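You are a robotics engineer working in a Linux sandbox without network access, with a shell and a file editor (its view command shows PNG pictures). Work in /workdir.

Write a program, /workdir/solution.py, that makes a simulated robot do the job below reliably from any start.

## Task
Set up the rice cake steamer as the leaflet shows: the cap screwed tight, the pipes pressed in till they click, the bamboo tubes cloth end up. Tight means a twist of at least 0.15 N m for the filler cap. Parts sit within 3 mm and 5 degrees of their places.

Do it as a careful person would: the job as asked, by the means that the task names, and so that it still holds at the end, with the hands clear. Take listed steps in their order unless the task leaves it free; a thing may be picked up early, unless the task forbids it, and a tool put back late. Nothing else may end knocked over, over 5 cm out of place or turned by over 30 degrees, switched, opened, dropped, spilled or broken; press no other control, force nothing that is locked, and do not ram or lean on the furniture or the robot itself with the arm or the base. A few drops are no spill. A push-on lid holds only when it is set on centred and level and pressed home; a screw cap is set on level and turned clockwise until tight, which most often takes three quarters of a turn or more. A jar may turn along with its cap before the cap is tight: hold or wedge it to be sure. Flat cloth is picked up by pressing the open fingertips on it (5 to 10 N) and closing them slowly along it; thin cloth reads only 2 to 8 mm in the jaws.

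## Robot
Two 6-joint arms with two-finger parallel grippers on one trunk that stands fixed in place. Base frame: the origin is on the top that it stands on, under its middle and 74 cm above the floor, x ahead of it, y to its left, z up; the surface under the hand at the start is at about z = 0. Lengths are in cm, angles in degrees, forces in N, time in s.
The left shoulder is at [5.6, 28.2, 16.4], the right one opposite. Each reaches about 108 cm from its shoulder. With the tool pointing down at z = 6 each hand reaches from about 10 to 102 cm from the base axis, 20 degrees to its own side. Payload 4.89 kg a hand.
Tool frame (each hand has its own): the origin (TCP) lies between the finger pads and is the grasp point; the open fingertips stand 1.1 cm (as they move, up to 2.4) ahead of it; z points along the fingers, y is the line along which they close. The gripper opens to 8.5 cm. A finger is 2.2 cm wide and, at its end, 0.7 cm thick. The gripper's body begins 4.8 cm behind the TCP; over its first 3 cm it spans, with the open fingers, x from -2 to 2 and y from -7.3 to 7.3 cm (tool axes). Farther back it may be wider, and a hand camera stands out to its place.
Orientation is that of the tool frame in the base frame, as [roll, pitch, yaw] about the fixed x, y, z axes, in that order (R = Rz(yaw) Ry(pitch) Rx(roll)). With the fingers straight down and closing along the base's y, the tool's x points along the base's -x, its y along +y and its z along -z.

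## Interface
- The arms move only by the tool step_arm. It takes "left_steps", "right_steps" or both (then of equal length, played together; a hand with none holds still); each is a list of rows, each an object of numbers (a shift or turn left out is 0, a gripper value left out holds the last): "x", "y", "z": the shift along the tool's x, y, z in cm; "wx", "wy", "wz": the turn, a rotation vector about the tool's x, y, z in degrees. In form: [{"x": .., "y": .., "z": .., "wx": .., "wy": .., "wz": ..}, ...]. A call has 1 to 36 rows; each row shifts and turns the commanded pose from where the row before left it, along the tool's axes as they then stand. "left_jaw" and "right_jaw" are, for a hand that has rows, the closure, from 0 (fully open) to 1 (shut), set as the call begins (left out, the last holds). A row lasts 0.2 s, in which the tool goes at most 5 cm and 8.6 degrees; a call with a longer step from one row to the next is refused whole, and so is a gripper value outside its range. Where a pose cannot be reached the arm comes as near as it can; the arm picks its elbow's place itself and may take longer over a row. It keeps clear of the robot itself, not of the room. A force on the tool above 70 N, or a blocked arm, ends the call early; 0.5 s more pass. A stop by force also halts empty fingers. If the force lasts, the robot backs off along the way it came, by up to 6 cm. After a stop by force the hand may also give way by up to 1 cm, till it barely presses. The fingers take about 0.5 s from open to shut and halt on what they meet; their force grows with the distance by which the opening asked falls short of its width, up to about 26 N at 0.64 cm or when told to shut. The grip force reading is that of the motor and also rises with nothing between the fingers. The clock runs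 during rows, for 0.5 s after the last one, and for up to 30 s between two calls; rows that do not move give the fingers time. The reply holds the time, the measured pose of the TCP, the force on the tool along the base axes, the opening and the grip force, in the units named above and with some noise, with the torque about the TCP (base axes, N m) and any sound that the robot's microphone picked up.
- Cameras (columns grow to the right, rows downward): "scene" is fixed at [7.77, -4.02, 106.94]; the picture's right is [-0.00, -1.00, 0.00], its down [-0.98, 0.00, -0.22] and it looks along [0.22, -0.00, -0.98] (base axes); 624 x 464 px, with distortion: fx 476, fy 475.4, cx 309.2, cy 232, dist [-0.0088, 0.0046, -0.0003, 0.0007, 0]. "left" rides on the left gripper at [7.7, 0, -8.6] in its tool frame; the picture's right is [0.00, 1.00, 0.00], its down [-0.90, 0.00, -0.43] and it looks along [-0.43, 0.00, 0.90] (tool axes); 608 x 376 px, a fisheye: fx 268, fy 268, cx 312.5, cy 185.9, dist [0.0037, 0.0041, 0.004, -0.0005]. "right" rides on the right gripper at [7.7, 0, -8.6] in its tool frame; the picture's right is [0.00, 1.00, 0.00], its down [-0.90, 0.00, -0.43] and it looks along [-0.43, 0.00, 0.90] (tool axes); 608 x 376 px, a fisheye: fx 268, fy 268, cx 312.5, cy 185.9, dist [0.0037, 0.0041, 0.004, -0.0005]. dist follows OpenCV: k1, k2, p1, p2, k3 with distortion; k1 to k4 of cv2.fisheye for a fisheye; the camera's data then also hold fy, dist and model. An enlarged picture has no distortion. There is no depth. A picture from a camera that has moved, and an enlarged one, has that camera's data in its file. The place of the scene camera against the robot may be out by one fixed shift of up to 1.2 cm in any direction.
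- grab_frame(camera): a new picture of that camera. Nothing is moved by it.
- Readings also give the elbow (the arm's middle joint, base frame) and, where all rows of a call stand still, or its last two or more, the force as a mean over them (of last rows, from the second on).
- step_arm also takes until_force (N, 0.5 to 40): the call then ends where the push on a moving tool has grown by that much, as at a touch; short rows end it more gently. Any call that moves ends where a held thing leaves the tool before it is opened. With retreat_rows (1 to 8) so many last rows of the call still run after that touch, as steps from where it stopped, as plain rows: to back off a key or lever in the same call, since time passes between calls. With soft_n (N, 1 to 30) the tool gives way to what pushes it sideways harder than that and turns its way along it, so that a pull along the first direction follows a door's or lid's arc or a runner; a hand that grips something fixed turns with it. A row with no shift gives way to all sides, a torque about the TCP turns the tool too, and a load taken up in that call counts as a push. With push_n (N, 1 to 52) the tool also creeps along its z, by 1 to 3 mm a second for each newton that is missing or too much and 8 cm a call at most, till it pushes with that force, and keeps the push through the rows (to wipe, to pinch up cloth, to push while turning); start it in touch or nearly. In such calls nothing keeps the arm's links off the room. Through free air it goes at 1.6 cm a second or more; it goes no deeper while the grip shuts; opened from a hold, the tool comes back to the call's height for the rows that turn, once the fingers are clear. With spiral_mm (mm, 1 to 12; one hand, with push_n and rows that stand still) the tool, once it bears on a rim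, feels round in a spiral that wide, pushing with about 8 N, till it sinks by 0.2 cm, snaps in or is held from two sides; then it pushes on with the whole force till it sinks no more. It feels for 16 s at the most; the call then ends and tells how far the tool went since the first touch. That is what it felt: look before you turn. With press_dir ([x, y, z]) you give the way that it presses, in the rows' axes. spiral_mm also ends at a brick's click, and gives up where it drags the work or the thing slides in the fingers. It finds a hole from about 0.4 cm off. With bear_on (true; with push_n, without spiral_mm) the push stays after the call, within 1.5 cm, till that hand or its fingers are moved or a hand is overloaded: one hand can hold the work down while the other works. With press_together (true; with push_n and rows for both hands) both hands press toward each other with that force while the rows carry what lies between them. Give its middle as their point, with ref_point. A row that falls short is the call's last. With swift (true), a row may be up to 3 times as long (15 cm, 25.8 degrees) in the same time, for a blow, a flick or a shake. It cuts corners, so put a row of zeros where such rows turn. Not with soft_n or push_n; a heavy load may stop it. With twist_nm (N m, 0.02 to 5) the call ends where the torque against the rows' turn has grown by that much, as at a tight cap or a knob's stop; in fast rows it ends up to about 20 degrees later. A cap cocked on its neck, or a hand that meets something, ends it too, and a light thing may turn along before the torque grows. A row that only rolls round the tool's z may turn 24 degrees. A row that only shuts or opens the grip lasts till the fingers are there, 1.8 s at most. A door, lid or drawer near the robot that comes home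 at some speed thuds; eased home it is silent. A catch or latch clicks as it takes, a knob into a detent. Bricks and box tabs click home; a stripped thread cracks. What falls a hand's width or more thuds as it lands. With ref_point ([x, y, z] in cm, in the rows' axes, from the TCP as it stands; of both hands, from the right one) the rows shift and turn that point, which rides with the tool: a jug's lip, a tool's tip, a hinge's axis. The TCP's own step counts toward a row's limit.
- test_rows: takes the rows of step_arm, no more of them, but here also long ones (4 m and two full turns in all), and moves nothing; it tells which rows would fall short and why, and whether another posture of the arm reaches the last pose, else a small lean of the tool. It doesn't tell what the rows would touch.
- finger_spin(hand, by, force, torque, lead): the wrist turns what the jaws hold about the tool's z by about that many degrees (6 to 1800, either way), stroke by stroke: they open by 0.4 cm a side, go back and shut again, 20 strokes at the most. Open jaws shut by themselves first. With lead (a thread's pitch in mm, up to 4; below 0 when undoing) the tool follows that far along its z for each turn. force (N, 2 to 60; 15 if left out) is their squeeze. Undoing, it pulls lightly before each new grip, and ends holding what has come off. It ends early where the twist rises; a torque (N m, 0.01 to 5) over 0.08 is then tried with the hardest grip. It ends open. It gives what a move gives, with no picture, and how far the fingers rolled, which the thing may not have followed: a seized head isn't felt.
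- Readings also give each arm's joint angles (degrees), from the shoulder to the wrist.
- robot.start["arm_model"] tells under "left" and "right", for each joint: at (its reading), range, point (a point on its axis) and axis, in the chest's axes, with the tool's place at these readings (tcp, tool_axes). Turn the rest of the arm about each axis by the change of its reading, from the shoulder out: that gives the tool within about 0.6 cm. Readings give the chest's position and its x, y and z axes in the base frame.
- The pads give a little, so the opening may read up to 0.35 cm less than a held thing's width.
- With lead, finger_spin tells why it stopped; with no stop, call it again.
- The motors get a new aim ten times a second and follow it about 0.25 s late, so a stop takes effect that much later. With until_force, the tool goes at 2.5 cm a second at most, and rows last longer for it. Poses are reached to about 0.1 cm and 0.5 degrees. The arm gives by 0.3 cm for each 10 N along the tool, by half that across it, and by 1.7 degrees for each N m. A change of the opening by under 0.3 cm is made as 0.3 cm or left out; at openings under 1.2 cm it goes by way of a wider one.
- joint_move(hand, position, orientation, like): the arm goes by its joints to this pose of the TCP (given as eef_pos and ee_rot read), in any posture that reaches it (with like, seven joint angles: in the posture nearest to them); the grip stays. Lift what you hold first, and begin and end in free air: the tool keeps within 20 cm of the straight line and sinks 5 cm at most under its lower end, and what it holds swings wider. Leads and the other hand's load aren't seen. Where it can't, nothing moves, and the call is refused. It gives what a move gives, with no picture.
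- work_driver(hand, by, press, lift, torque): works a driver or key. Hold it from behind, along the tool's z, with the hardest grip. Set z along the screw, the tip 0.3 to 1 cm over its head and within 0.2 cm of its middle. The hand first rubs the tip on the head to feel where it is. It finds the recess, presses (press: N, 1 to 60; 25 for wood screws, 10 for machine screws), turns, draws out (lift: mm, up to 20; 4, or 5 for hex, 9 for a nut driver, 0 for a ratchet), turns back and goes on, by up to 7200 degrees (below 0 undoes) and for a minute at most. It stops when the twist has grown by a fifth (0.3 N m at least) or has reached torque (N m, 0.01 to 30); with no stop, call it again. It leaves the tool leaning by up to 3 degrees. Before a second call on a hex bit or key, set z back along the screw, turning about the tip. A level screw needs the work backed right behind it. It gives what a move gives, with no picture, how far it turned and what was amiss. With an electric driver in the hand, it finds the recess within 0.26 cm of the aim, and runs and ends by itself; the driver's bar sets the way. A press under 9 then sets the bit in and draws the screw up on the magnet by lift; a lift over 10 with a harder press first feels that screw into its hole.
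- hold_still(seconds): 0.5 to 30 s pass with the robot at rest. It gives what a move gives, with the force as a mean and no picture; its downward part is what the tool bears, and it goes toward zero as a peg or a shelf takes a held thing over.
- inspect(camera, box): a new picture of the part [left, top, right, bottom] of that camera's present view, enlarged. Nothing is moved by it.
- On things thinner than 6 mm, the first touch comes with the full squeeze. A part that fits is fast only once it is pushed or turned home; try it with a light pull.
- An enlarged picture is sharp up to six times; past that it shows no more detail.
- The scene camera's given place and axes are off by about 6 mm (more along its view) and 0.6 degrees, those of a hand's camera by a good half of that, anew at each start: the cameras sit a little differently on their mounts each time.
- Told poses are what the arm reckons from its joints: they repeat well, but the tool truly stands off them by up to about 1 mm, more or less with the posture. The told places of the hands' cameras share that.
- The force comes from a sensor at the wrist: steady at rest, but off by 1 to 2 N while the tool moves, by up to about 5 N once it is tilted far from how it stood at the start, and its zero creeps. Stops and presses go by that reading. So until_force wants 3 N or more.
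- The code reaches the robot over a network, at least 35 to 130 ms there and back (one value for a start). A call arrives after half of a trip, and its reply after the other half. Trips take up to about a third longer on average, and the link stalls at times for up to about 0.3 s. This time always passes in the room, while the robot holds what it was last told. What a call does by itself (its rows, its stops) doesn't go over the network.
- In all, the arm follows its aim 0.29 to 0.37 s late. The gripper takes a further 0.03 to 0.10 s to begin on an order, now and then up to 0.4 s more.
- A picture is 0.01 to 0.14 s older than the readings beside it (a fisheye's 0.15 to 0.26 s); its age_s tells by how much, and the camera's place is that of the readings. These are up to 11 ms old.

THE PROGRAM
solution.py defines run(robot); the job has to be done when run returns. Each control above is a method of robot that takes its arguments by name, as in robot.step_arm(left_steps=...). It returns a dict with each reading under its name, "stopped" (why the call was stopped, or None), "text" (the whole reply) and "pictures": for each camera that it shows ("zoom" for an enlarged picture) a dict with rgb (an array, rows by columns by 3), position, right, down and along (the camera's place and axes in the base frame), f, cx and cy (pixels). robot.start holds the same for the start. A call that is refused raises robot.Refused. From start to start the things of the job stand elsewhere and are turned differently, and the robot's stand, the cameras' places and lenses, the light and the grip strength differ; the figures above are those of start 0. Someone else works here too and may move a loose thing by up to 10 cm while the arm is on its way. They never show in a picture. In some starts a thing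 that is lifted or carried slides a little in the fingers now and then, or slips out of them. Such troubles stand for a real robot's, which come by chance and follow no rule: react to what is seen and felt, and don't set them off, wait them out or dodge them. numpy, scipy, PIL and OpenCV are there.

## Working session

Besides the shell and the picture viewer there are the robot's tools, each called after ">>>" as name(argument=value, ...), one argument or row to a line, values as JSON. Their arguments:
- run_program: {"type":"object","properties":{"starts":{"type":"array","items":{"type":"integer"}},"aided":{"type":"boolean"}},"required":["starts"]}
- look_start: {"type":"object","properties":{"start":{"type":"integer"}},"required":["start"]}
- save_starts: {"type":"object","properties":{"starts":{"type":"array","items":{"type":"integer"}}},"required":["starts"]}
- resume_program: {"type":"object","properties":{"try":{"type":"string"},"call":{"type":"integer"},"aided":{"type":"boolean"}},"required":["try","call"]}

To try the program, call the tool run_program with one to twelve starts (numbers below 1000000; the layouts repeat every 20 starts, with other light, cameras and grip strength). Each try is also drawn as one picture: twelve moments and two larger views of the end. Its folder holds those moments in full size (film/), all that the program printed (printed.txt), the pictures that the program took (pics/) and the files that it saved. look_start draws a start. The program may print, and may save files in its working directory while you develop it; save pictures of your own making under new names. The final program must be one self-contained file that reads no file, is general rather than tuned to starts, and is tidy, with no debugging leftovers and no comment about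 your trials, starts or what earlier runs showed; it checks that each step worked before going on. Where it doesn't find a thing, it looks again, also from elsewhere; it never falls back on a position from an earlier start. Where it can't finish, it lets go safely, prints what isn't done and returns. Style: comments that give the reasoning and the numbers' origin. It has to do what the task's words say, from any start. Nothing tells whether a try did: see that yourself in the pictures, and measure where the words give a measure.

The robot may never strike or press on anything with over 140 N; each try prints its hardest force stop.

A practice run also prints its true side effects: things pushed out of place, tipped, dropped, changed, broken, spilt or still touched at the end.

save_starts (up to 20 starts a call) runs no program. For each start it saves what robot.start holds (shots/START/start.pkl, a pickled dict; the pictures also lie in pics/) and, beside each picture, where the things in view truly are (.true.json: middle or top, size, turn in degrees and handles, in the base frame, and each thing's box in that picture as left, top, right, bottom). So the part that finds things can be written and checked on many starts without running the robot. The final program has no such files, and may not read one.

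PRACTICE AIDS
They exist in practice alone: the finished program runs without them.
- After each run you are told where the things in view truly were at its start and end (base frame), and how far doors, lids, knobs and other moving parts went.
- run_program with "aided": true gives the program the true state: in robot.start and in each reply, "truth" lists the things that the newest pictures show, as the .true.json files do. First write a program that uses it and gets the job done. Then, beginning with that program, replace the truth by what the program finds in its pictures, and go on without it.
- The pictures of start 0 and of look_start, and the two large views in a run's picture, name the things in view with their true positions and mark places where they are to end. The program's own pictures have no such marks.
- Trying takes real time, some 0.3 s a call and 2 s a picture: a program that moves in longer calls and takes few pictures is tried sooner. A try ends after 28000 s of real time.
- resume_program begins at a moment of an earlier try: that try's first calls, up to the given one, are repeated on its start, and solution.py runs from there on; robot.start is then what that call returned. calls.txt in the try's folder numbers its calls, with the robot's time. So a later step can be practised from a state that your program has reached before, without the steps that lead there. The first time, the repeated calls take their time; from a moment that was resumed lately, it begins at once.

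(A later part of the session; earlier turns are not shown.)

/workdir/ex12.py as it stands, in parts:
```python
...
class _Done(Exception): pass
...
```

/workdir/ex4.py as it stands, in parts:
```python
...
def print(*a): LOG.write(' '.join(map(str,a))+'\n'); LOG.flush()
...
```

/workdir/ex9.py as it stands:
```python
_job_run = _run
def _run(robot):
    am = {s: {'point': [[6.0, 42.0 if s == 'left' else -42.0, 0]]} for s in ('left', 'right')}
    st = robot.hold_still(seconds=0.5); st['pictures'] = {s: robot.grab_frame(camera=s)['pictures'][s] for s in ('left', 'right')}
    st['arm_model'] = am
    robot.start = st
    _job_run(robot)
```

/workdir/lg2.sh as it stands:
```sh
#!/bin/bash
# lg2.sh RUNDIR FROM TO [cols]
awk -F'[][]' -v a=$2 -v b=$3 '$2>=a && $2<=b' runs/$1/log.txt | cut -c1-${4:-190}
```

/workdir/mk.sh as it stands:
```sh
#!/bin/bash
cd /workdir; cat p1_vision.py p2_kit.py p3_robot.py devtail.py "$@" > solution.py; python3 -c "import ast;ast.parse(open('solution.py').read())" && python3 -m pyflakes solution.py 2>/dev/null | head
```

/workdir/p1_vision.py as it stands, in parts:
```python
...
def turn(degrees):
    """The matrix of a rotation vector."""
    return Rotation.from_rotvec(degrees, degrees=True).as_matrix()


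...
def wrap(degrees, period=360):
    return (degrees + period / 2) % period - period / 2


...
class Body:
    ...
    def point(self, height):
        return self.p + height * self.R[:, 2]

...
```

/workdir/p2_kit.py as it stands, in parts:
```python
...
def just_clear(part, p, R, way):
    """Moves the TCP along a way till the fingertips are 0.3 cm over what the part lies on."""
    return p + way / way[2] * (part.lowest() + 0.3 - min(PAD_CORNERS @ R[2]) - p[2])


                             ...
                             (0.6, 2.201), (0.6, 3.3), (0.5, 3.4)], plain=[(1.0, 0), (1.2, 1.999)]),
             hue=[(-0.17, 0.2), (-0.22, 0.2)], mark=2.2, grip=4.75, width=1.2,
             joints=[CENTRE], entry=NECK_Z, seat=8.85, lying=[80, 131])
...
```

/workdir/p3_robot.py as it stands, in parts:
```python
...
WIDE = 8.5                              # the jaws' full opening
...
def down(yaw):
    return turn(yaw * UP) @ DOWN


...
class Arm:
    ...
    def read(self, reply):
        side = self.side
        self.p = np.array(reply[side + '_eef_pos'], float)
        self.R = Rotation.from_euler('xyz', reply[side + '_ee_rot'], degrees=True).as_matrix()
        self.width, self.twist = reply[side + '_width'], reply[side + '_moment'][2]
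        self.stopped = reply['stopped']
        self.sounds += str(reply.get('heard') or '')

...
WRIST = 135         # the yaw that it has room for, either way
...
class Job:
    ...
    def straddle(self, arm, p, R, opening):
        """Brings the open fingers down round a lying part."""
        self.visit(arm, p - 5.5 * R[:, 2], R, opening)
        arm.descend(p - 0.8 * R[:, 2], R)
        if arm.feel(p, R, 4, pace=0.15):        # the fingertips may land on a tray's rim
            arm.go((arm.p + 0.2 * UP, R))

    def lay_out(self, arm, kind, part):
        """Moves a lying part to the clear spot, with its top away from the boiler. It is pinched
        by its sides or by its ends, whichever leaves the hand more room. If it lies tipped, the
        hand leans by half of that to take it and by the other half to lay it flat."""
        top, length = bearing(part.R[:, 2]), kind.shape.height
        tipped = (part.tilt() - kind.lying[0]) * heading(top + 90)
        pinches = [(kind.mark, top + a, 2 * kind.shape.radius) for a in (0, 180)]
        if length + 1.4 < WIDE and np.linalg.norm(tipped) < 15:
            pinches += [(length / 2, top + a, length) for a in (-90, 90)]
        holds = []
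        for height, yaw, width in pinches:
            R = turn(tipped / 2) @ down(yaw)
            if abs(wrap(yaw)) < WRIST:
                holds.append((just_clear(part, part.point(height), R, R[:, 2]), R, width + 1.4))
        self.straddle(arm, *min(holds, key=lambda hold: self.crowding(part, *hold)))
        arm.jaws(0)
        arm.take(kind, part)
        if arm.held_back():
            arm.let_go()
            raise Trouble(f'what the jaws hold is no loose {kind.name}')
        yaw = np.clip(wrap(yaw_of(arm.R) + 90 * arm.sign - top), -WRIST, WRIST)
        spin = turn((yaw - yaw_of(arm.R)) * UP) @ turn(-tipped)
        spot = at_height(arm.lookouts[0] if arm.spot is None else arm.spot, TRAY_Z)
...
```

```bash
cd /workdir && ./lg2.sh 038_start7 24 44 175 | grep -av "step l 2 {}"
```

```text
[24]    step l 17 {'left_jaw': 0.0} [33.12, 21.9, 36.04] [179.9, 0.2, 179.8] F [-0.3, -0.9, -0.1] Mz 0.01 w 8.51 0.0 
[26]   fit 1 pin_down from sc 0.71 p [31.08 29.86  0.33] tilt 0.2 sc 0.77 ev 102 sieve err [-0.02 -0.04 -0.07] ttilt 0 tfoot 0.4 tyaw -99.0
[26] find_standing ('p [31.08 29.86  0.33] tilt 0.2 sc 0.77 ev 102 sieve err [-0.02 -0.04 -0.07] ttilt 0 tfoot 0.4 tyaw -99.0', ())
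[27]    step l 10 {'left_jaw': 0.4258823529411765} [30.96, 29.9, 16.8] [179.9, -0.3, -179.7] F [-0.5, -0.5, 0.6] Mz 0.01 w 4.92 0.0 
[28]    step l 21 {'until_force': 6} [31.09, 29.88, 7.52] [-180.0, 0.1, 179.7] F [-0.4, 0.4, 0.5] Mz 0.02 w 4.92 0.0 
[30]   fit 1 pin_down from sc 0.38 p [31.24 29.89  0.31] tilt 0.2 sc 0.58 ev 71 sieve err [ 0.15 -0.01 -0.09] ttilt 0 tfoot 0.4 tyaw -99.0
[31]    step l 3 {} [31.28, 29.94, 7.62] [-180.0, 0.2, -179.8] F [-0.3, 0.0, 0.2] Mz 0.0 w 4.92 0.1 
[32]    step l 6 {'until_force': 6} [31.27, 29.87, 4.99] [179.5, 0.2, -179.8] F [-0.3, -0.4, 0.0] Mz 0.01 w 4.92 0.1 
[34]   fit 1 pin_down from sc 0.40 p [31.21 29.88  0.35] tilt 0.6 sc 0.57 ev 70 sieve err [ 0.13 -0.01 -0.05] ttilt 0 tfoot 0.4 tyaw -99.0
[35]    step l 4 {'left_jaw': 1.0} [31.29, 29.86, 5.04] [179.5, 0.2, -179.8] F [-1.2, -0.4, 0.6] Mz 0.01 w 2.15 27.9 
[35] TROUBLE in pick the jaws read 2.15 cm, which is not the sieve
[35] TROUBLE in install the jaws read 2.15 cm, which is not the sieve
[36]    step l 4 {'left_jaw': 0.6294117647058823} [31.29, 29.86, 5.04] [179.5, 0.2, -179.8] F [-0.9, -0.4, -0.5] Mz 0.0 w 3.18 0.1 
[37]    step l 14 {} [31.22, 29.92, 16.81] [179.5, 0.2, -179.8] F [-0.4, -0.1, -0.7] Mz -0.01 w 3.18 0.1 
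[37] back_off False
[38]    step l 12 {'left_jaw': 0.0} [33.02, 22.0, 35.97] [179.9, -0.2, 179.8] F [-0.5, 0.1, -0.7] Mz 0.01 w 8.51 0.1 
[40]   fit 1 pin_down from sc 0.70 p [31.14 30.17  0.32] tilt 0.2 sc 0.77 ev 102 sieve err [ 0.03 -0.04 -0.08] ttilt 0 tfoot 0.4 tyaw -99.0
[40] find_standing ('p [31.14 30.17  0.32] tilt 0.2 sc 0.77 ev 102 sieve err [ 0.03 -0.04 -0.08] ttilt 0 tfoot 0.4 tyaw -99.0', ())
[41]    step l 10 {'left_jaw': 0.4258823529411765} [31.11, 30.07, 16.74] [-179.9, 0.1, 179.7] F [-0.9, -0.6, 0.2] Mz 0.01 w 4.92 0.0 
[42]    step l 21 {'until_force': 6} [31.2, 30.1, 7.68] [-179.9, 0.1, -179.8] F [-1.0, -0.3, -0.1] Mz 0.02 w 4.88 0.1 
[44]   fit 1 pin_down from sc 0.39 p [31.28 30.16  0.31] tilt 0.3 sc 0.59 ev 71 sieve err [ 0.19 -0.03 -0.09] ttilt 0 tfoot 0.4 tyaw -99.0
```

>>> run_program(
  starts=[1,2,4,7],
  aided=true,
)

```text
start 1: the program ran to its end; ended at 537 s after 238 calls; force stops 0; side effects: none; picture: runs/039_start1/film.png
truly, at the start (base frame, cm): tin boiler middle [29.7, -12.4, 5.5], turned -88.0 degrees; bamboo tube middle [32.8, -32.5, 6.4], turned -90.0 degrees; bamboo tube middle [32.9, -41.0, 6.4], turned -90.0 degrees; bamboo tube middle [32.9, -49.5, 6.4], turned -90.0 degrees; filler sieve middle [27.3, 14.5, 2.1], turned -98.0 degrees; steam pipe middle [40.2, 26.2, 3.1], turned -98.0 degrees; steam pipe middle [38.9, 17.8, 3.1], turned -98.0 degrees; steam pipe middle [37.7, 9.4, 3.1], turned -98.0 degrees; filler cap middle [28.8, 24.3, 2.1], turned -98.0 degrees; steamer leaflet middle [60.6, -13.4, 13.3], turned -90.0 degrees; beige parts tray middle [35.0, 18.4, 0.8], turned -98.0 degrees; yellow t-shirt middle [46.0, 48.3, 2.6], its own corners (two of the hem, then the upper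 outer ends) [[42.5, 50.0, 0.2], [41.1, 48.1, 0.2], [45.9, 39.6, 0.1], [37.3, 58.0, 0.1]], the middle of its top edge [47.0, 53.6, 0.2], 24% lying open; beige peg tray middle [32.9, -41.0, 1.1], turned -90.0 degrees
truly, at the end (base frame, cm): tin boiler middle [36.6, -14.1, 5.5], turned -88.0 degrees; bamboo tube middle [32.8, -32.5, 6.4], turned -90.0 degrees; bamboo tube middle [32.9, -41.0, 6.4], turned -90.0 degrees; bamboo tube middle [32.9, -49.5, 6.4], turned -90.0 degrees; filler sieve middle [36.6, -14.1, 10.6], turned 166.0 degrees; steam pipe middle [40.2, 26.2, 3.1], turned -98.0 degrees; steam pipe middle [38.9, 17.8, 3.1], turned -98.0 degrees; steam pipe middle [37.7, 9.4, 3.1], turned -98.0 degrees; filler cap middle [28.8, 24.3, 2.1], turned -98.0 degrees; steamer leaflet middle [60.6, -13.4, 13.3], turned -90.0 degrees; beige peg tray middle [32.9, -41.0, 1.1], turned -90.0 degrees; beige parts tray middle [35.0, 18.4, 0.8], turned -98.0 degrees
the sieve slipped out of the fingers; trying again
done

start 2: the program ran to its end; ended at 1406 s after 560 calls; force stops 0; side effects: none; picture: runs/039_start2/film.png
truly, at the start (base frame, cm): tin boiler middle [36.2, 1.9, 5.5], turned -93.0 degrees; bamboo tube middle [35.2, -20.3, 6.4], turned -84.0 degrees; bamboo tube middle [36.1, -28.7, 6.4], turned -84.0 degrees; bamboo tube middle [37.1, -37.2, 6.4], turned -84.0 degrees; filler sieve middle [32.2, 30.4, 2.1], turned -100.0 degrees; steam pipe middle [45.4, 41.8, 3.1], turned -100.0 degrees; steam pipe middle [43.9, 33.5, 3.1], turned -100.0 degrees; steam pipe middle [42.5, 25.1, 3.1], turned -100.0 degrees; filler cap middle [33.9, 40.3, 2.1], turned -100.0 degrees; steamer leaflet middle [65.6, 1.6, 13.3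], turned -90.0 degrees; yellow t-shirt middle [51.0, 63.3, 2.6], its own corners (two of the hem, then the upper outer ends) [[47.5, 65.0, 0.2], [46.1, 63.1, 0.2], [50.9, 54.6, 0.1], [42.3, 73.0, 0.1]], the middle of its top edge [52.0, 68.6, 0.2], 24% lying open; beige parts tray middle [40.0, 34.2, 0.8], turned -100.0 degrees; beige peg tray middle [36.1, -28.7, 1.1], turned -84.0 degrees
truly, at the end (base frame, cm): tin boiler middle [36.2, 1.9, 5.5], turned -93.0 degrees; bamboo tube middle [35.2, -20.3, 6.4], turned -84.0 degrees; bamboo tube middle [36.1, -28.7, 6.4], turned -84.0 degrees; bamboo tube middle [37.1, -37.2, 6.4], turned -84.0 degrees; filler sieve middle [34.3, 13.9, 1.5], turned -132.0 degrees; steam pipe middle [45.4, 41.8, 3.1], turned -100.0 degrees; steam pipe middle [43.9, 33.5, 3.1], turned -100.0 degrees; steam pipe middle [42.5, 25.1, 3.1], turned -100.0 degrees; filler cap middle [33.9, 40.3, 2.1], turned -100.0 degrees; beige parts tray middle [40.0, 34.2, 0.8], turned -100.0 degrees; beige peg tray middle [36.1, -28.7, 1.1], turned -84.0 degrees
the sieve slipped out of the fingers; trying again
something was in the way of the left hand; trying again
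something was in the way of the left hand; trying again
something was in the way of the left hand; trying again
something was in the way of the left hand; trying again
Stopping: something was in the way of the left hand. Not fitted: sieve, cap, pipe, pipe, pipe, tube, tube, tube

start 4: the program ran to its end; ended at 342 s after 157 calls; force stops 0; side effects: none; picture: runs/039_start4/film.png
truly, at the start (base frame, cm): tin boiler middle [28.9, -8.9, 5.5], turned -88.0 degrees; bamboo tube middle [29.7, -31.9, 6.4], turned -79.0 degrees; bamboo tube middle [31.3, -40.2, 6.4], turned -79.0 degrees; bamboo tube middle [32.8, -48.6, 6.4], turned -79.0 degrees; filler sieve middle [28.1, 18.8, 2.1], turned -102.0 degrees; steam pipe middle [41.7, 29.7, 3.1], turned -102.0 degrees; steam pipe middle [39.9, 21.4, 3.1], turned -102.0 degrees; steam pipe middle [38.2, 13.1, 3.1], turned -102.0 degrees; filler cap middle [30.2, 28.6, 2.1], turned -102.0 degrees; steamer leaflet middle [60.6, -8.4, 13.3], turned -90.0 degrees; beige peg tray middle [31.3, -40.2, 1.1], turned -79.0 degrees; yellow t-shirt middle [46.0, 53.3, 2.6], its own corners (two of the hem, then the upper outer ends) [[42.5, 55.0, 0.2], [41.1, 53.1, 0.2], [45.9, 44.6, 0.1], [37.3, 63.0, 0.1]], the middle of its top edge [47.0, 58.6, 0.2], 24% lying open; beige parts tray middle [36.0, 22.2, 0.8], turned -102.0 degrees
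truly, at the end (base frame, cm): tin boiler middle [28.9, -8.9, 5.5], turned -88.0 degrees; bamboo tube middle [29.7, -31.9, 6.4], turned -79.0 degrees; bamboo tube middle [31.3, -40.2, 6.4], turned -79.0 degrees; bamboo tube middle [32.8, -48.6, 6.4], turned -79.0 degrees; filler sieve middle [28.9, -9.0, 10.6], turned 144.0 degrees; steam pipe middle [41.7, 29.7, 3.1], turned -102.0 degrees; steam pipe middle [39.9, 21.4, 3.1], turned -102.0 degrees; steam pipe middle [38.2, 13.1, 3.1], turned -102.0 degrees; filler cap middle [30.2, 28.6, 2.1], turned -102.0 degrees; steamer leaflet middle [60.6, -8.4, 13.3], turned -90.0 degrees; beige peg tray middle [31.3, -40.2, 1.1], turned -79.0 degrees; beige parts tray middle [36.0, 22.2, 0.8], turned -102.0 degrees
the sieve slipped out of the fingers; trying again
done

start 7: the program ran to its end; ended at 419 s after 181 calls; force stops 0; side effects: none; picture: runs/039_start7/film.png
truly, at the start (base frame, cm): tin boiler middle [37.5, 1.2, 5.5], turned -84.0 degrees; bamboo tube middle [36.3, -20.7, 6.4], turned -85.0 degrees; bamboo tube middle [37.1, -29.2, 6.4], turned -85.0 degrees; bamboo tube middle [37.9, -37.6, 6.4], turned -85.0 degrees; filler sieve middle [31.1, 29.9, 2.1], turned -99.0 degrees; steam pipe middle [44.2, 41.4, 3.1], turned -99.0 degrees; steam pipe middle [42.8, 33.0, 3.1], turned -99.0 degrees; steam pipe middle [41.4, 24.6, 3.1], turned -99.0 degrees; filler cap middle [32.7, 39.7, 2.1], turned -99.0 degrees; yellow t-shirt middle [51.0, 63.3, 2.6], its own corners (two of the hem, then the upper outer ends) [[47.5, 65.0, 0.2], [46.1, 63.1, 0.2], [50.9, 54.6, 0.1], [42.3, 73.0, 0.1]], the middle of its top edge [52.0, 68.6, 0.2], 24% lying open; beige parts tray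 middle [38.8, 33.7, 0.8], turned -99.0 degrees; steamer leaflet middle [65.6, 1.6, 13.3], turned -90.0 degrees
truly, at the end (base frame, cm): tin boiler middle [37.5, 1.2, 5.5], turned -84.0 degrees; bamboo tube middle [36.3, -20.7, 6.4], turned -85.0 degrees; bamboo tube middle [37.1, -29.2, 6.4], turned -85.0 degrees; bamboo tube middle [37.9, -37.6, 6.4], turned -85.0 degrees; filler sieve middle [37.5, 1.3, 10.6], turned 12.0 degrees; steam pipe middle [44.2, 41.4, 3.1], turned -99.0 degrees; steam pipe middle [42.8, 33.0, 3.1], turned -99.0 degrees; steam pipe middle [41.4, 24.6, 3.1], turned -99.0 degrees; filler cap middle [32.7, 39.7, 2.1], turned -99.0 degrees; steamer leaflet middle [65.6, 1.6, 13.3], turned -90.0 degrees; beige peg tray middle [37.1, -29.2, 1.1], turned -85.0 degrees; beige parts tray middle [38.8, 33.7, 0.8], turned -99.0 degrees
the sieve slipped out of the fingers; trying again
done
```

```bash
cd /workdir && grep -a "survey p\|DROP\|find_near ('p" runs/039_start1/log.txt | cut -c1-130; grep -a "F \[" runs/039_start1/log.txt | awk -F'F \\[' '{split($2,a,/[],]/); f=sqrt(a[1]^2+a[2]^2+a[3]^2); if (f>7.5) print substr($0,1,110)}' | head -5; echo; grep -a "find_near ('p" runs/039_start2/log.txt | head -1 | cut -c1-140; n=$(grep -a "find_near ('p" runs/039_start2/log.txt | head -1 | tr -d '[' | cut -d']' -f1); ./lg2.sh 039_start2 $((n+1)) $((n+4)) 150
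python3 - <<'E'
s=open('p3_robot.py').read()
old=s[s.index("        pinches = [(kind.mark"):s.index("        self.straddle(arm, *min(")]
new='''        pinches, leans = [(kind.mark, top + a, 2 * kind.shape.radius) for a in (0, 180)], [0]
        if np.linalg.norm(tipped) < 15:
            pinches += [(length / 2, top + a, length) for a in (-90, 90)]
            leans += [32]                       # to reach under the boiler's handles
        holds = []
        for lean, (height, yaw, width) in product(leans, pinches):
            R = turn(tipped / 2) @ down(yaw) @ turn([0, lean, 0])
            if abs(wrap(yaw)) < WRIST and width + 1.4 < WIDE:
                holds.append((just_clear(part, part.point(height), R, R[:, 2]), R, width + 1.4))
'''
s=s.replace(old,new)
open('p3_robot.py','w').write(s)
s=open('p1_vision.py').read()
s="from itertools import product\n\n"+s
open('p1_vision.py','w').write(s)
s=open('p2_kit.py').read()
s=s.replace("grip=4.75","grip=4.82")
open('p2_kit.py','w').write(s)
s=open('ex9.py').read()
s=s.replace("    _job_run(robot)","""    ins = Job.install
    def install(self, arm, kind):
        ins(self, arm, kind); raise _Done
    Job.install = install
    try: _job_run(robot)
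    except _Done: print('done')""").replace("_job_run = _run\n","_job_run = _run\nclass _Done(Exception): pass\n")
open('ex13.py','w').write(s)
E
./mk.sh ex13.py
```

```text
[39] DROP sieve 8 14
[44] survey p [ 29.71 -12.35   0.01] tilt 0.1 sc 0.62 ev 257 err [0.01 0.05 0.01] yawerr -0.4 tyaw -88.0
[47] survey p [ 29.72 -12.39   0.02] tilt 0.2 sc 0.60 ev 242 err [0.02 0.01 0.02] yawerr -0.3 tyaw -88.0
[50] survey p [ 29.67 -12.36  -0.02] tilt 0.1 sc 0.65 ev 264 err [-0.03  0.04 -0.02] yawerr -0.3 tyaw -88.0
[136] find_near ('p [21.23 -3.36  1.18] tilt 80.2 sc 0.47 ev 152 sieve err [-0.09 -0.04 -0.03] ttilt 80 tfoot -0.7 tyaw -92.0', (a
[158] find_near ('p [28.02 12.2   1.62] tilt 79.6 sc 0.47 ev 142 sieve err [-0.06 -0.03  0.13] ttilt 80 tfoot -0.2 tyaw -3.0', (ar
[190] survey p [ 36.63 -14.12   0.03] tilt 0.2 sc 0.61 ev 258 err [ 0.03 -0.02  0.03] yawerr -0.6 tyaw -88.0
[193] survey p [ 36.59 -14.15   0.02] tilt 0.3 sc 0.62 ev 248 err [-0.01 -0.05  0.02] yawerr -0.6 tyaw -88.0
[196] survey p [ 36.57 -14.14  -0.02] tilt 0.0 sc 0.65 ev 262 err [-0.03 -0.04 -0.02] yawerr -0.6 tyaw -88.0
[203] find_near ('p [ 29.54 -12.39   8.5 ] tilt 0.4 sc 0.61 ev 215 sieve err [-0.06  0.01  0.  ] ttilt 0 tfoot 8.5 tyaw 167.0', (a
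[237] survey p [ 36.6  -14.16   0.05] tilt 0.2 sc 0.61 ev 252 err [-0.   -0.06  0.05] yawerr -0.6 tyaw -88.0
[178]    step l 4 {'push_n': 6} [29.61, -11.28, 12.88] [-179.9, -65.8, -89.9] F [-6.6, -1.0, 8.4] Mz 0.9 w 1.1
[179]    step l 4 {'push_n': 6} [29.61, -11.28, 12.88] [180.0, -65.8, -89.7] F [-6.5, -1.6, 5.6] Mz 0.9 w 1.16

[142] find_near ('p [33.18 15.19  1.21] tilt 79.9 sc 0.37 ev 83 sieve err [-0.05  0.    0.01] ttilt 80 tfoot -0.9 tyaw -132.0', (array([33.8
[143]    step l 10 {'left_jaw': 0.4729411764705882} [34.57, 13.53, 16.72] [-179.9, -0.3, 130.0] F [-0.5, 0.1, 0.6] Mz 0.01 w 4.51 0.1 
[144]    step l 19 {'until_force': 6} [34.6, 13.51, 8.18] [179.6, 0.2, 130.1] F [0.6, -0.4, 0.2] Mz 0.02 w 4.51 0.2 
[145]    step l 2 {} [34.6, 13.51, 8.18] [179.6, 0.2, 130.1] F [0.5, -0.4, 0.2] Mz 0.03 w 4.51 0.1 
[146]    step l 11 {'until_force': 6} [34.61, 13.48, 6.02] [179.7, 0.2, 130.0] F [0.1, 0.7, 0.4] Mz 0.0 w 4.51 0.0 ['stopped in row 7 (left hand): the
```

>>> resume_program(
  try="039_start2",
  call=43,
  aided=true,
)

```text
start 2: the program ran to its end; ended at 2042 s after 721 calls; force stops 0; side effects: none; picture: runs/040_start2/film.png
truly, at the start (base frame, cm): tin boiler middle [36.2, 1.9, 5.5], turned -93.0 degrees; bamboo tube middle [35.2, -20.3, 6.4], turned -84.0 degrees; bamboo tube middle [36.1, -28.7, 6.4], turned -84.0 degrees; bamboo tube middle [37.1, -37.2, 6.4], turned -84.0 degrees; filler sieve middle [32.2, 30.4, 2.1], turned -100.0 degrees; steam pipe middle [45.4, 41.8, 3.1], turned -100.0 degrees; steam pipe middle [43.9, 33.5, 3.1], turned -100.0 degrees; steam pipe middle [42.5, 25.1, 3.1], turned -100.0 degrees; filler cap middle [33.9, 40.3, 2.1], turned -100.0 degrees; steamer leaflet middle [65.6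, 1.6, 13.3], turned -90.0 degrees; yellow t-shirt middle [51.0, 63.3, 2.6], its own corners (two of the hem, then the upper outer ends) [[47.5, 65.0, 0.2], [46.1, 63.1, 0.2], [50.9, 54.6, 0.1], [42.3, 73.0, 0.1]], the middle of its top edge [52.0, 68.6, 0.2], 24% lying open; beige parts tray middle [40.0, 34.2, 0.8], turned -100.0 degrees; beige peg tray middle [36.1, -28.7, 1.1], turned -84.0 degrees
truly, at the end (base frame, cm): tin boiler middle [36.2, 1.9, 5.5], turned -93.0 degrees; bamboo tube middle [35.2, -20.3, 6.4], turned -84.0 degrees; bamboo tube middle [36.1, -28.7, 6.4], turned -84.0 degrees; bamboo tube middle [37.1, -37.2, 6.4], turned -84.0 degrees; filler sieve middle [34.3, 13.9, 1.5], turned -132.0 degrees; steam pipe middle [45.4, 41.8, 3.1], turned -100.0 degrees; steam pipe middle [43.9, 33.5, 3.1], turned -100.0 degrees; steam pipe middle [42.5, 25.1, 3.1], turned -100.0 degrees; filler cap middle [33.9, 40.3, 2.1], turned -100.0 degrees; beige parts tray middle [40.0, 34.2, 0.8], turned -100.0 degrees; beige peg tray middle [36.1, -28.7, 1.1], turned -84.0 degrees
the sieve slipped out of the fingers; trying again
the sieve slipped out of the fingers; trying again
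no loose sieve is to be seen; trying again
the sieve slipped out of the fingers; trying again
the sieve slipped out of the fingers; trying again
Stopping: the sieve slipped out of the fingers. Not fitted: sieve, cap, pipe, pipe, pipe, tube, tube, tube
```

```bash
cd /workdir && grep -a "find_near ('p\|TROUBLE in pick" runs/040_start2/log.txt | cut -c1-170 | head; n=$(grep -a "find_near ('p" runs/040_start2/log.txt | head -1 | tr -d '[' | cut -d']' -f1); ./lg2.sh 040_start2 $((n+1)) $((n+12)) 170 | grep -av "step l 2 {}"
```

```text
[111] find_near ('p [33.19 15.2   1.19] tilt 80.1 sc 0.36 ev 78 sieve err [-0.03  0.01 -0.01] ttilt 80 tfoot -0.9 tyaw -132.0', (array([33.8, 14. ,  0.2]),))
[121] TROUBLE in pick the sieve slipped out of the fingers
[208] find_near ('p [33.2  15.18  1.19] tilt 80.0 sc 0.36 ev 79 sieve err [-0.02 -0.   -0.02] ttilt 80 tfoot -0.9 tyaw -132.0', (array([33.8, 14. ,  0.2]),))
[218] TROUBLE in pick the sieve slipped out of the fingers
[421] TROUBLE in pick no loose sieve is to be seen
[508] find_near ('p [33.19 15.18  1.22] tilt 80.0 sc 0.36 ev 78 sieve err [-0.04 -0.01  0.02] ttilt 80 tfoot -0.9 tyaw -132.0', (array([33.8, 14.3,  0.2]),))
[518] TROUBLE in pick the sieve slipped out of the fingers
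[605] find_near ('p [33.19 15.17  1.21] tilt 80.1 sc 0.36 ev 79 sieve err [-0.03 -0.01 -0.  ] ttilt 80 tfoot -0.9 tyaw -132.0', (array([33.8, 14.3,  0.2]),))
[615] TROUBLE in pick the sieve slipped out of the fingers
[708] find_near ('p [33.22 15.17  1.14] tilt 80.0 sc 0.35 ev 72 sieve err [-0.01 -0.01 -0.06] ttilt 80 tfoot -0.9 tyaw -132.0', (array([33.5, 14.3,  0.2]),))
[112]    step l 24 {'left_jaw': 0.4729411764705882} [32.17, 16.39, 16.79] [-180.0, -32.1, -50.3] F [-0.9, -2.3, 0.7] Mz 0.08 w 4.51 0.0 
[113]    step l 21 {'until_force': 6} [32.22, 16.37, 10.77] [-180.0, -32.1, -50.3] F [-0.4, -2.1, 0.6] Mz 0.07 w 4.51 0.1 
[115]    step l 17 {'until_force': 6} [32.22, 16.37, 10.77] [-180.0, -32.1, -50.3] F [-0.9, -2.1, 0.5] Mz 0.09 w 4.51 0.0 
[117]    step l 36 {'until_force': 4} [32.22, 16.37, 10.77] [-180.0, -32.1, -50.3] F [-0.8, -2.5, 0.6] Mz 0.11 w 4.51 0.2 
[118]    step l 20 {'until_force': 4} [32.22, 16.37, 10.77] [-180.0, -32.1, -50.3] F [-0.9, -2.4, 0.7] Mz 0.1 w 4.51 0.0 
[120]    step l 4 {'left_jaw': 1.0} [32.22, 16.37, 10.77] [-180.0, -32.1, -50.3] F [-0.7, -2.3, 0.4] Mz 0.09 w 0.0 22.2 
[121]    step l 9 {'until_force': 4} [32.23, 16.37, 11.52] [-180.0, -32.1, -50.3] F [-0.6, -2.2, 0.4] Mz 0.07 w 0.0 22.4 
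[121] TROUBLE in pick the sieve slipped out of the fingers
[121] TROUBLE in install the sieve slipped out of the fingers
[122]    step l 4 {'left_jaw': 0.6470588235294117} [32.23, 16.37, 11.52] [-180.0, -32.1, -50.3] F [-0.6, -2.3, 0.5] Mz 0.07 w 3.0 0.0 
[123]    step l 8 {} [32.21, 16.39, 16.78] [-180.0, -32.1, -50.3] F [-1.0, -2.0, -0.1] Mz 0.07 w 3.0 0.1 
[123] back_off False
```

```bash
cd /workdir && ls && wc -l p1_vision.py p2_kit.py p3_robot.py && cat mk.sh && cat p1_vision.py
```

```text
__pycache__
anom.py
base_lib.py
col.py
data.py
dev.py
devtail.py
dl.py
dv.py
ex1.py
ex10.py
ex11.py
ex12.py
ex13.py
ex2.py
ex3.py
ex4.py
ex5.py
ex6.py
ex7.py
ex8.py
ex9.py
geo.py
geo2.py
geo3.py
lg.sh
lg2.sh
m0.npy
mk.sh
mont.py
mounts.pkl
near.pkl
old
p1_vision.py
p2_kit.py
p3_robot.py
pics
runs
shots
solution.py
st.py
start0
t.py
t_close.py
t_fall.py
t_find.py
t_near.py
t_patch.py
t_zoom.py
v2
view
vis.py
  339 p1_vision.py
  129 p2_kit.py
  715 p3_robot.py
 1183 total
#!/bin/bash
cd /workdir; cat p1_vision.py p2_kit.py p3_robot.py devtail.py "$@" > solution.py; python3 -c "import ast;ast.parse(open('solution.py').read())" && python3 -m pyflakes solution.py 2>/dev/null | head
from itertools import product

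import cv2
import numpy as np
from scipy import ndimage
from scipy.optimize import least_squares
from scipy.spatial.transform import Rotation

UP = np.array([0.0, 0.0, 1.0])
LEVEL = np.eye(3)
FINGERTIPS = 2.4        # how far they reach past the TCP at the most
PAD_CORNERS = np.array([(-1.1, 0, FINGERTIPS), (1.1, 0, FINGERTIPS)])


def turn(degrees):
    """The matrix of a rotation vector."""
    return Rotation.from_rotvec(degrees, degrees=True).as_matrix()


def turn_between(start, end):
    """The rotation vector that takes one orientation to another, in the first one's axes."""
    return Rotation.from_matrix(start.T @ end).as_rotvec(degrees=True)


def swing(a, b):
    """The least rotation that lays the unit vector a along b."""
    axis = np.cross(a, b)
    sine = np.linalg.norm(axis)
    return turn(axis / max(sine, 1e-9) * np.degrees(np.arctan2(sine, a @ b)))


def heading(degrees):
    """The level unit vector that points this way."""
    return turn(degrees * UP)[:, 0]


def bearing(vector):
    return np.degrees(np.arctan2(vector[1], vector[0]))


def wrap(degrees, period=360):
    return (degrees + period / 2) % period - period / 2


def at_height(point, z):
    return np.array([point[0], point[1], z], float)


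def apart(a, b):
    """The distance between two points as seen from above."""
    return np.hypot(a[0] - b[0], a[1] - b[1])


def grid(reach, step):
    """Level shifts that cover a disc."""
    line = np.arange(-round(reach / step), round(reach / step) + 1) * step
    shifts = np.array([(x, y, 0) for x in line for y in line])
    return shifts[np.linalg.norm(shifts, axis=1) <= reach + step / 2]


# ---------------------------------------------------------------------------------------------
# Shapes. Everything in the kit is round, so a list of (radius, height) corners describes it.

class Shape:
    """A turned piece. Each corner of its outside and its bore draws a rim in a picture, unless it
    is listed as plain; marks are rims that only colour draws."""

    def __init__(self, outer, bore=(), marks=(), plain=()):
        self.outer = np.array(outer, float)
        self.bore = np.array(bore, float).reshape(-1, 2)
        self.rims = [corner for corner in [*outer, *bore, *marks] if corner not in plain]
        self.radius = self.outer[:, 0].max()
        self.height = self.outer[-1, 1]

    def contains(self, pts):
        """Which points lie in the material; a thin skin is spared so no edge hides itself."""
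        r, z = np.hypot(pts[..., 0], pts[..., 1]), pts[..., 2]
        inside = r < np.interp(z, self.outer[:, 1], self.outer[:, 0], left=0, right=0) - 0.015
        if len(self.bore):
            inside &= r > np.interp(z, self.bore[:, 1], self.bore[:, 0], left=-1, right=-1) + 0.015
        return inside

    def edges(self, eye):
        """Points and tangents of the rims, and of the walls' outlines as seen from the eye."""
        pts, tangents = [], []
        for r, z in self.rims:
            a = np.linspace(0, 2 * np.pi, int(np.clip(36 * r, 28, 110)), endpoint=False)
            pts.append(np.c_[r * np.cos(a), r * np.sin(a), np.full_like(a, z)])
            tangents.append(np.c_[-np.sin(a), np.cos(a), 0 * a])
        away = np.hypot(eye[0], eye[1])
        for (r, z0), (r1, z1) in zip(self.outer, self.outer[1:]):
            if r == r1 and z1 - z0 > 0.5 and away > 2 * r:
                z = np.arange(z0 + 0.1, z1 - 0.05, max(0.17, (z1 - z0) / 16))
                for side in (-1, 1):
                    foot = r * heading(bearing(eye) + side * np.degrees(np.arccos(r / away)))
                    pts.append(foot + z[:, None] * UP)
                    tangents.append(np.tile(UP, (len(z), 1)))
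        return np.vstack(pts), np.vstack(tangents)


class Body:
    """Shapes with parallel axes, each at its offset, placed at p and turned by R."""

    def __init__(self, pieces, p, R=LEVEL):
        self.pieces, self.p, self.R = pieces, np.array(p, float), np.array(R, float)
        self.score = self.evidence = 0.0        # see search()

    def moved(self, shift=0, R=LEVEL):
        return Body(self.pieces, self.p + shift, R @ self.R)

    def turned(self, R, pivot):
        """Turned about the point of its axis at the height pivot."""
        return self.moved(pivot * (self.R - R @ self.R)[:, 2], R)

    def point(self, height):
        return self.p + height * self.R[:, 2]

    def tilt(self):
        return np.degrees(np.arccos(np.clip(self.R[2, 2], -1, 1)))

    def lowest(self):
        r, z = self.pieces[0][0].outer.T
        return self.p[2] + np.min(z * self.R[2, 2] - r * np.hypot(*self.R[:2, 2]))

    def contains(self, pts):
        local = (pts - self.p) @ self.R
        return np.any([shape.contains(local - offset) for shape, offset in self.pieces], 0)

    def edges(self, eye):
        local = (eye - self.p) @ self.R
        found = [(*shape.edges(local - offset), offset) for shape, offset in self.pieces]
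        pts = np.vstack([pts + offset for pts, _, offset in found])
        return pts @ self.R.T + self.p, np.vstack([t for _, t, _ in found]) @ self.R.T


def circle(radius, p):
    return Body([(Shape([(radius, 0)]), np.zeros(3))], p)


class Gripper:
    """The room that a gripper takes up, a little generously; it hides what lies behind it."""

    def __init__(self, p, R, width):
        self.p, self.R, self.width = p, R, width

    def contains(self, pts):
        x, y, z = np.moveaxis((pts - self.p) @ self.R, -1, 0)
        x, y = np.abs(x), np.abs(y) - self.width / 2
        # The pads are 2.2 wide and reach from 1.4 behind the TCP to 2.4 ahead of it; behind them
        # the linkage widens toward the body, which begins 4.8 back.
        pads = (x < 1.15) & (z < 2.4) & (y > 0) & (y < 0.8)
        links = (x < np.where(z > -1.2, 1.2, 2.1)) & (z < 1.7) & (y > 0) & (y < 2.2 - 0.45 * z)
        fingers = pads | links
        return (z > -16) & (fingers | (z < -4.5) & (x < 3) & (y < 7.5 - self.width / 2))


# ---------------------------------------------------------------------------------------------
# Pictures

class View:
    """A picture of a hand camera, with the things that may stand in the line of sight."""

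    SIGHT_STEPS = np.geomspace(0.08, 25, 60)

    def __init__(self, picture, mount, screens=()):
        self.rgb, self.f = picture['rgb'], picture['f']
        self.centre = np.array([picture['cx'], picture['cy']])
        self.fisheye = picture['dist'] if picture.get('model') == 'fisheye' else None
        self.told_eye = np.array(picture['position'], float)
        self.told_axes = np.array([picture[k] for k in ('right', 'down', 'along')], float)
        self.screens, self.tensors = list(screens), {}
        self.set_mount(mount)

    def set_mount(self, mount):
        """Corrects the told pose by a shift and a turn, both in the camera's own axes."""
        self.eye = self.told_eye + mount[:3] @ self.told_axes
        self.axes = turn(mount[3:]) @ self.told_axes

    def project(self, pts):
        v = (pts - self.eye) @ self.axes.T
        if self.fisheye is None:
            return self.centre + self.f * v[..., :2] / np.maximum(v[..., 2:], 1e-3)
        r = np.maximum(np.linalg.norm(v[..., :2], axis=-1, keepdims=True), 1e-9)
        angle = np.minimum(np.arctan2(r, v[..., 2:]), 1.6)
        angle = angle * (1 + sum(k * angle ** (2 * i + 2) for i, k in enumerate(self.fisheye)))
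        return self.centre + self.f * angle * v[..., :2] / r

    def scale(self, point):
        """Pixels to a centimetre at this point."""
        ray = point - self.eye
        return self.f / max(ray @ self.axes[2] if self.fisheye is None else np.linalg.norm(ray), 1)

    def shows(self, pts, screens=()):
        """Which points are in the picture with nothing known in front of them."""
        uv = self.project(pts)
        seen = ((uv > 3) & (uv < np.array(self.rgb.shape[1::-1]) - 4)).all(-1)
        rays = self.eye - pts
        length = np.linalg.norm(rays, axis=-1, keepdims=True)
        steps = np.minimum(self.SIGHT_STEPS, length - 1) / length
        sight = pts[:, None] + rays[:, None] * steps[..., None]
        for screen in [*screens, *self.screens]:
            seen &= ~screen.contains(sight).any(1)
        return seen

    def outline(self, body):
        """The body's edges that this picture should show."""
        pts, tangents = body.edges(self.eye)
        seen = self.shows(pts, [body])
        return pts[seen], tangents[seen]

    @staticmethod
    def sample(image, uv):
        flat = uv.reshape(-1, 2).astype(np.float32)
        rows = np.resize(flat, (len(flat) // 1024 + 1, 1024, 2))     # remap takes no long lists
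        values = cv2.remap(image, rows, None, cv2.INTER_LINEAR, borderValue=0)
        return values.reshape(-1, 3)[:len(flat)].reshape(*uv.shape[:-1], 3)

    def colours(self, pts):
        """Log colours: a shadow adds the same to all three, so their differences are the hue."""
        return np.log(self.sample(self.rgb.astype(np.float32), self.project(pts)) + 10)

    def contrast(self, uv, normal, blur):
        """How much the picture changes along these normals and across them. Taken from the log
        of all three colours, it is the same in light and shade and for either sign."""
        blur = round(max(blur, 0.8) * 2) / 2
        if blur not in self.tensors:
            image = np.log(cv2.GaussianBlur(self.rgb.astype(np.float32), (0, 0), blur) + 20)
            gx, gy = (cv2.Sobel(image, cv2.CV_32F, *k, scale=blur / 8) for k in ((1, 0), (0, 1)))
            self.tensors[blur] = np.dstack([g.mean(2) for g in (gx * gx, gx * gy, gy * gy)])
        xx, xy, yy = np.moveaxis(self.sample(self.tensors[blur], uv), -1, 0)
        nx, ny = normal[..., 0], normal[..., 1]
        along = xx * nx * nx + 2 * xy * nx * ny + yy * ny * ny
        return np.sqrt(np.maximum(along, 0)), np.sqrt(np.maximum(xx + yy - along, 0))

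    def normals(self, pts, tangents):
        uv = self.project(pts)
        step = self.project(pts + 0.01 * tangents) - uv
        return uv, step[..., ::-1] * [1, -1] / (np.linalg.norm(step, axis=-1, keepdims=True) + 1e-12)

    def support(self, pts, tangents, slack):
        """Near 1 where the picture has edges within slack of these, near 0 for chance."""
        blur = slack * self.scale(pts.reshape(-1, 3).mean(0))
        along, across = self.contrast(*self.normals(pts, tangents), blur)
        return ((along - across) / (along + across + FAINT)).mean(-1)

    def nearest_edges(self, pts, tangents, reach):
        """For each point the best edge within reach across it: pixel, normal and weight."""
        uv, normal = self.normals(pts, tangents)
        span = max(reach * self.scale(pts.mean(0)), 1.5)
        s = np.linspace(-span, span, 21)
        along, across = self.contrast(uv[:, None] + s[:, None] * normal[:, None],
                                      normal[:, None], span / 5)
        strength = np.maximum(along - across, 0)
        peaks = (along[:, 1:-1] >= along[:, :-2]) & (along[:, 1:-1] > along[:, 2:])
        merit = peaks * np.sqrt(strength[:, 1:-1]) * np.exp(-(s[1:-1] / span) ** 2)
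        i, k = np.arange(len(uv)), merit.argmax(1) + 1
        low, top, high = along[i, k - 1], along[i, k], along[i, k + 1]
        between = np.clip(0.5 * (low - high) / (low - 2 * top + high - 1e-9), -0.5, 0.5)
        weight = (merit.max(1) > 0) * strength[i, k] / (strength[i, k] + FAINT)
        return uv + (s[k] + between * (s[1] - s[0]))[:, None] * normal, normal, weight


FAINT = 0.02        # contrast of a step of 5 %, a few times the cameras' grain
CHANCE = 0.2        # support that a body finds in a cluttered picture where it is not
FEW_POINTS = 25     # with fewer edge points in sight, a picture says nothing about a body


def search(views, bodies, shifts, slack):
    """The best of these bodies at the best of these shifts. Its score, the mean support, tells
    whether it is there. Rival poses are weighed by their evidence, as a mean alone would favour
    one that hides its weak edges behind the fingers."""
    found = []
    for body in bodies:
        support, count = np.zeros(len(shifts)), 0
        for view in views:
            pts, tangents = view.outline(body)
            if len(pts) >= FEW_POINTS:
                every = len(pts) // 200 + 1
                moved = pts[::every] + shifts[:, None]
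                support += len(pts) * view.support(moved, tangents[::every], slack)
                count += len(pts)
        body = body.moved(shifts[support.argmax()])
        body.score = support.max() / max(count, 1)
        body.evidence = support.max() - CHANCE * count if count else -np.inf
        found.append(body)
    return best(found)


def best(bodies):
    return max(bodies, key=lambda body: body.evidence)


def borne_out(views, body):
    """The body, judged at exactly its pose."""
    return search(views, [body], np.zeros((1, 3)), 0.03)


def fit(views, body, play, axes=LEVEL, pivot=0.0, seeds=None, mount_play=None):
    """Draws a body onto the edges in the views. play is how far it may be expected to shift
    along the three axes and turn about them, at the height pivot. Seeds are first guesses, one
    to a view. With mount_play the camera's mount is found too. Returns body and mount."""
    play = np.r_[play, np.zeros(6) if mount_play is None else mount_play]
    free, centre = play > 0, body.point(pivot)

    def unpack(x):
        full = np.zeros(12)
        full[free] = x * play[free]
        if mount_play is not None:
            for view in views:
                view.set_mount(full[6:])
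        return axes @ full[:3], turn(axes @ full[3:6]), full[6:]

    def posed(x):
        shift, R, _ = unpack(x)
        return body.moved(shift + (R - LEVEL) @ (body.p - centre), R)

    def misses(x, matches):
        # An edge is good to 0.02 cm; as neighbours err alike, a picture counts as 40 points.
        shift, R, _ = unpack(x)
        out = [x]
        for view, arms, uv, normal, weight in matches:
            miss = ((view.project(arms @ R.T + centre + shift) - uv) * normal).sum(1)
            miss /= 0.02 * view.scale(centre)
            robust = np.sign(miss) * 1.5 * np.sqrt(np.log1p((miss / 1.5) ** 2))
            out.append(robust * weight * np.sqrt(40 / len(miss)))
        return np.concatenate(out)

    x = np.zeros(free.sum())
    guesses = seeds or [body] * len(views)
    for reach in (0.2, 0.14, 0.1, 0.07):
        matches = []
        for view, guess in zip(views, guesses):
            pts, tangents = view.outline(guess)
            if len(pts) >= FEW_POINTS:
                arms = (pts - guess.p) @ guess.R @ body.R.T + body.p - centre
                matches.append((view, arms, *view.nearest_edges(pts, tangents, reach)))
        x = least_squares(misses, x, args=(matches,), xtol=1e-4, ftol=1e-4).x
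        guesses = [posed(x)] * len(views)
    return borne_out(views[:1], posed(x)), unpack(x)[2]
```

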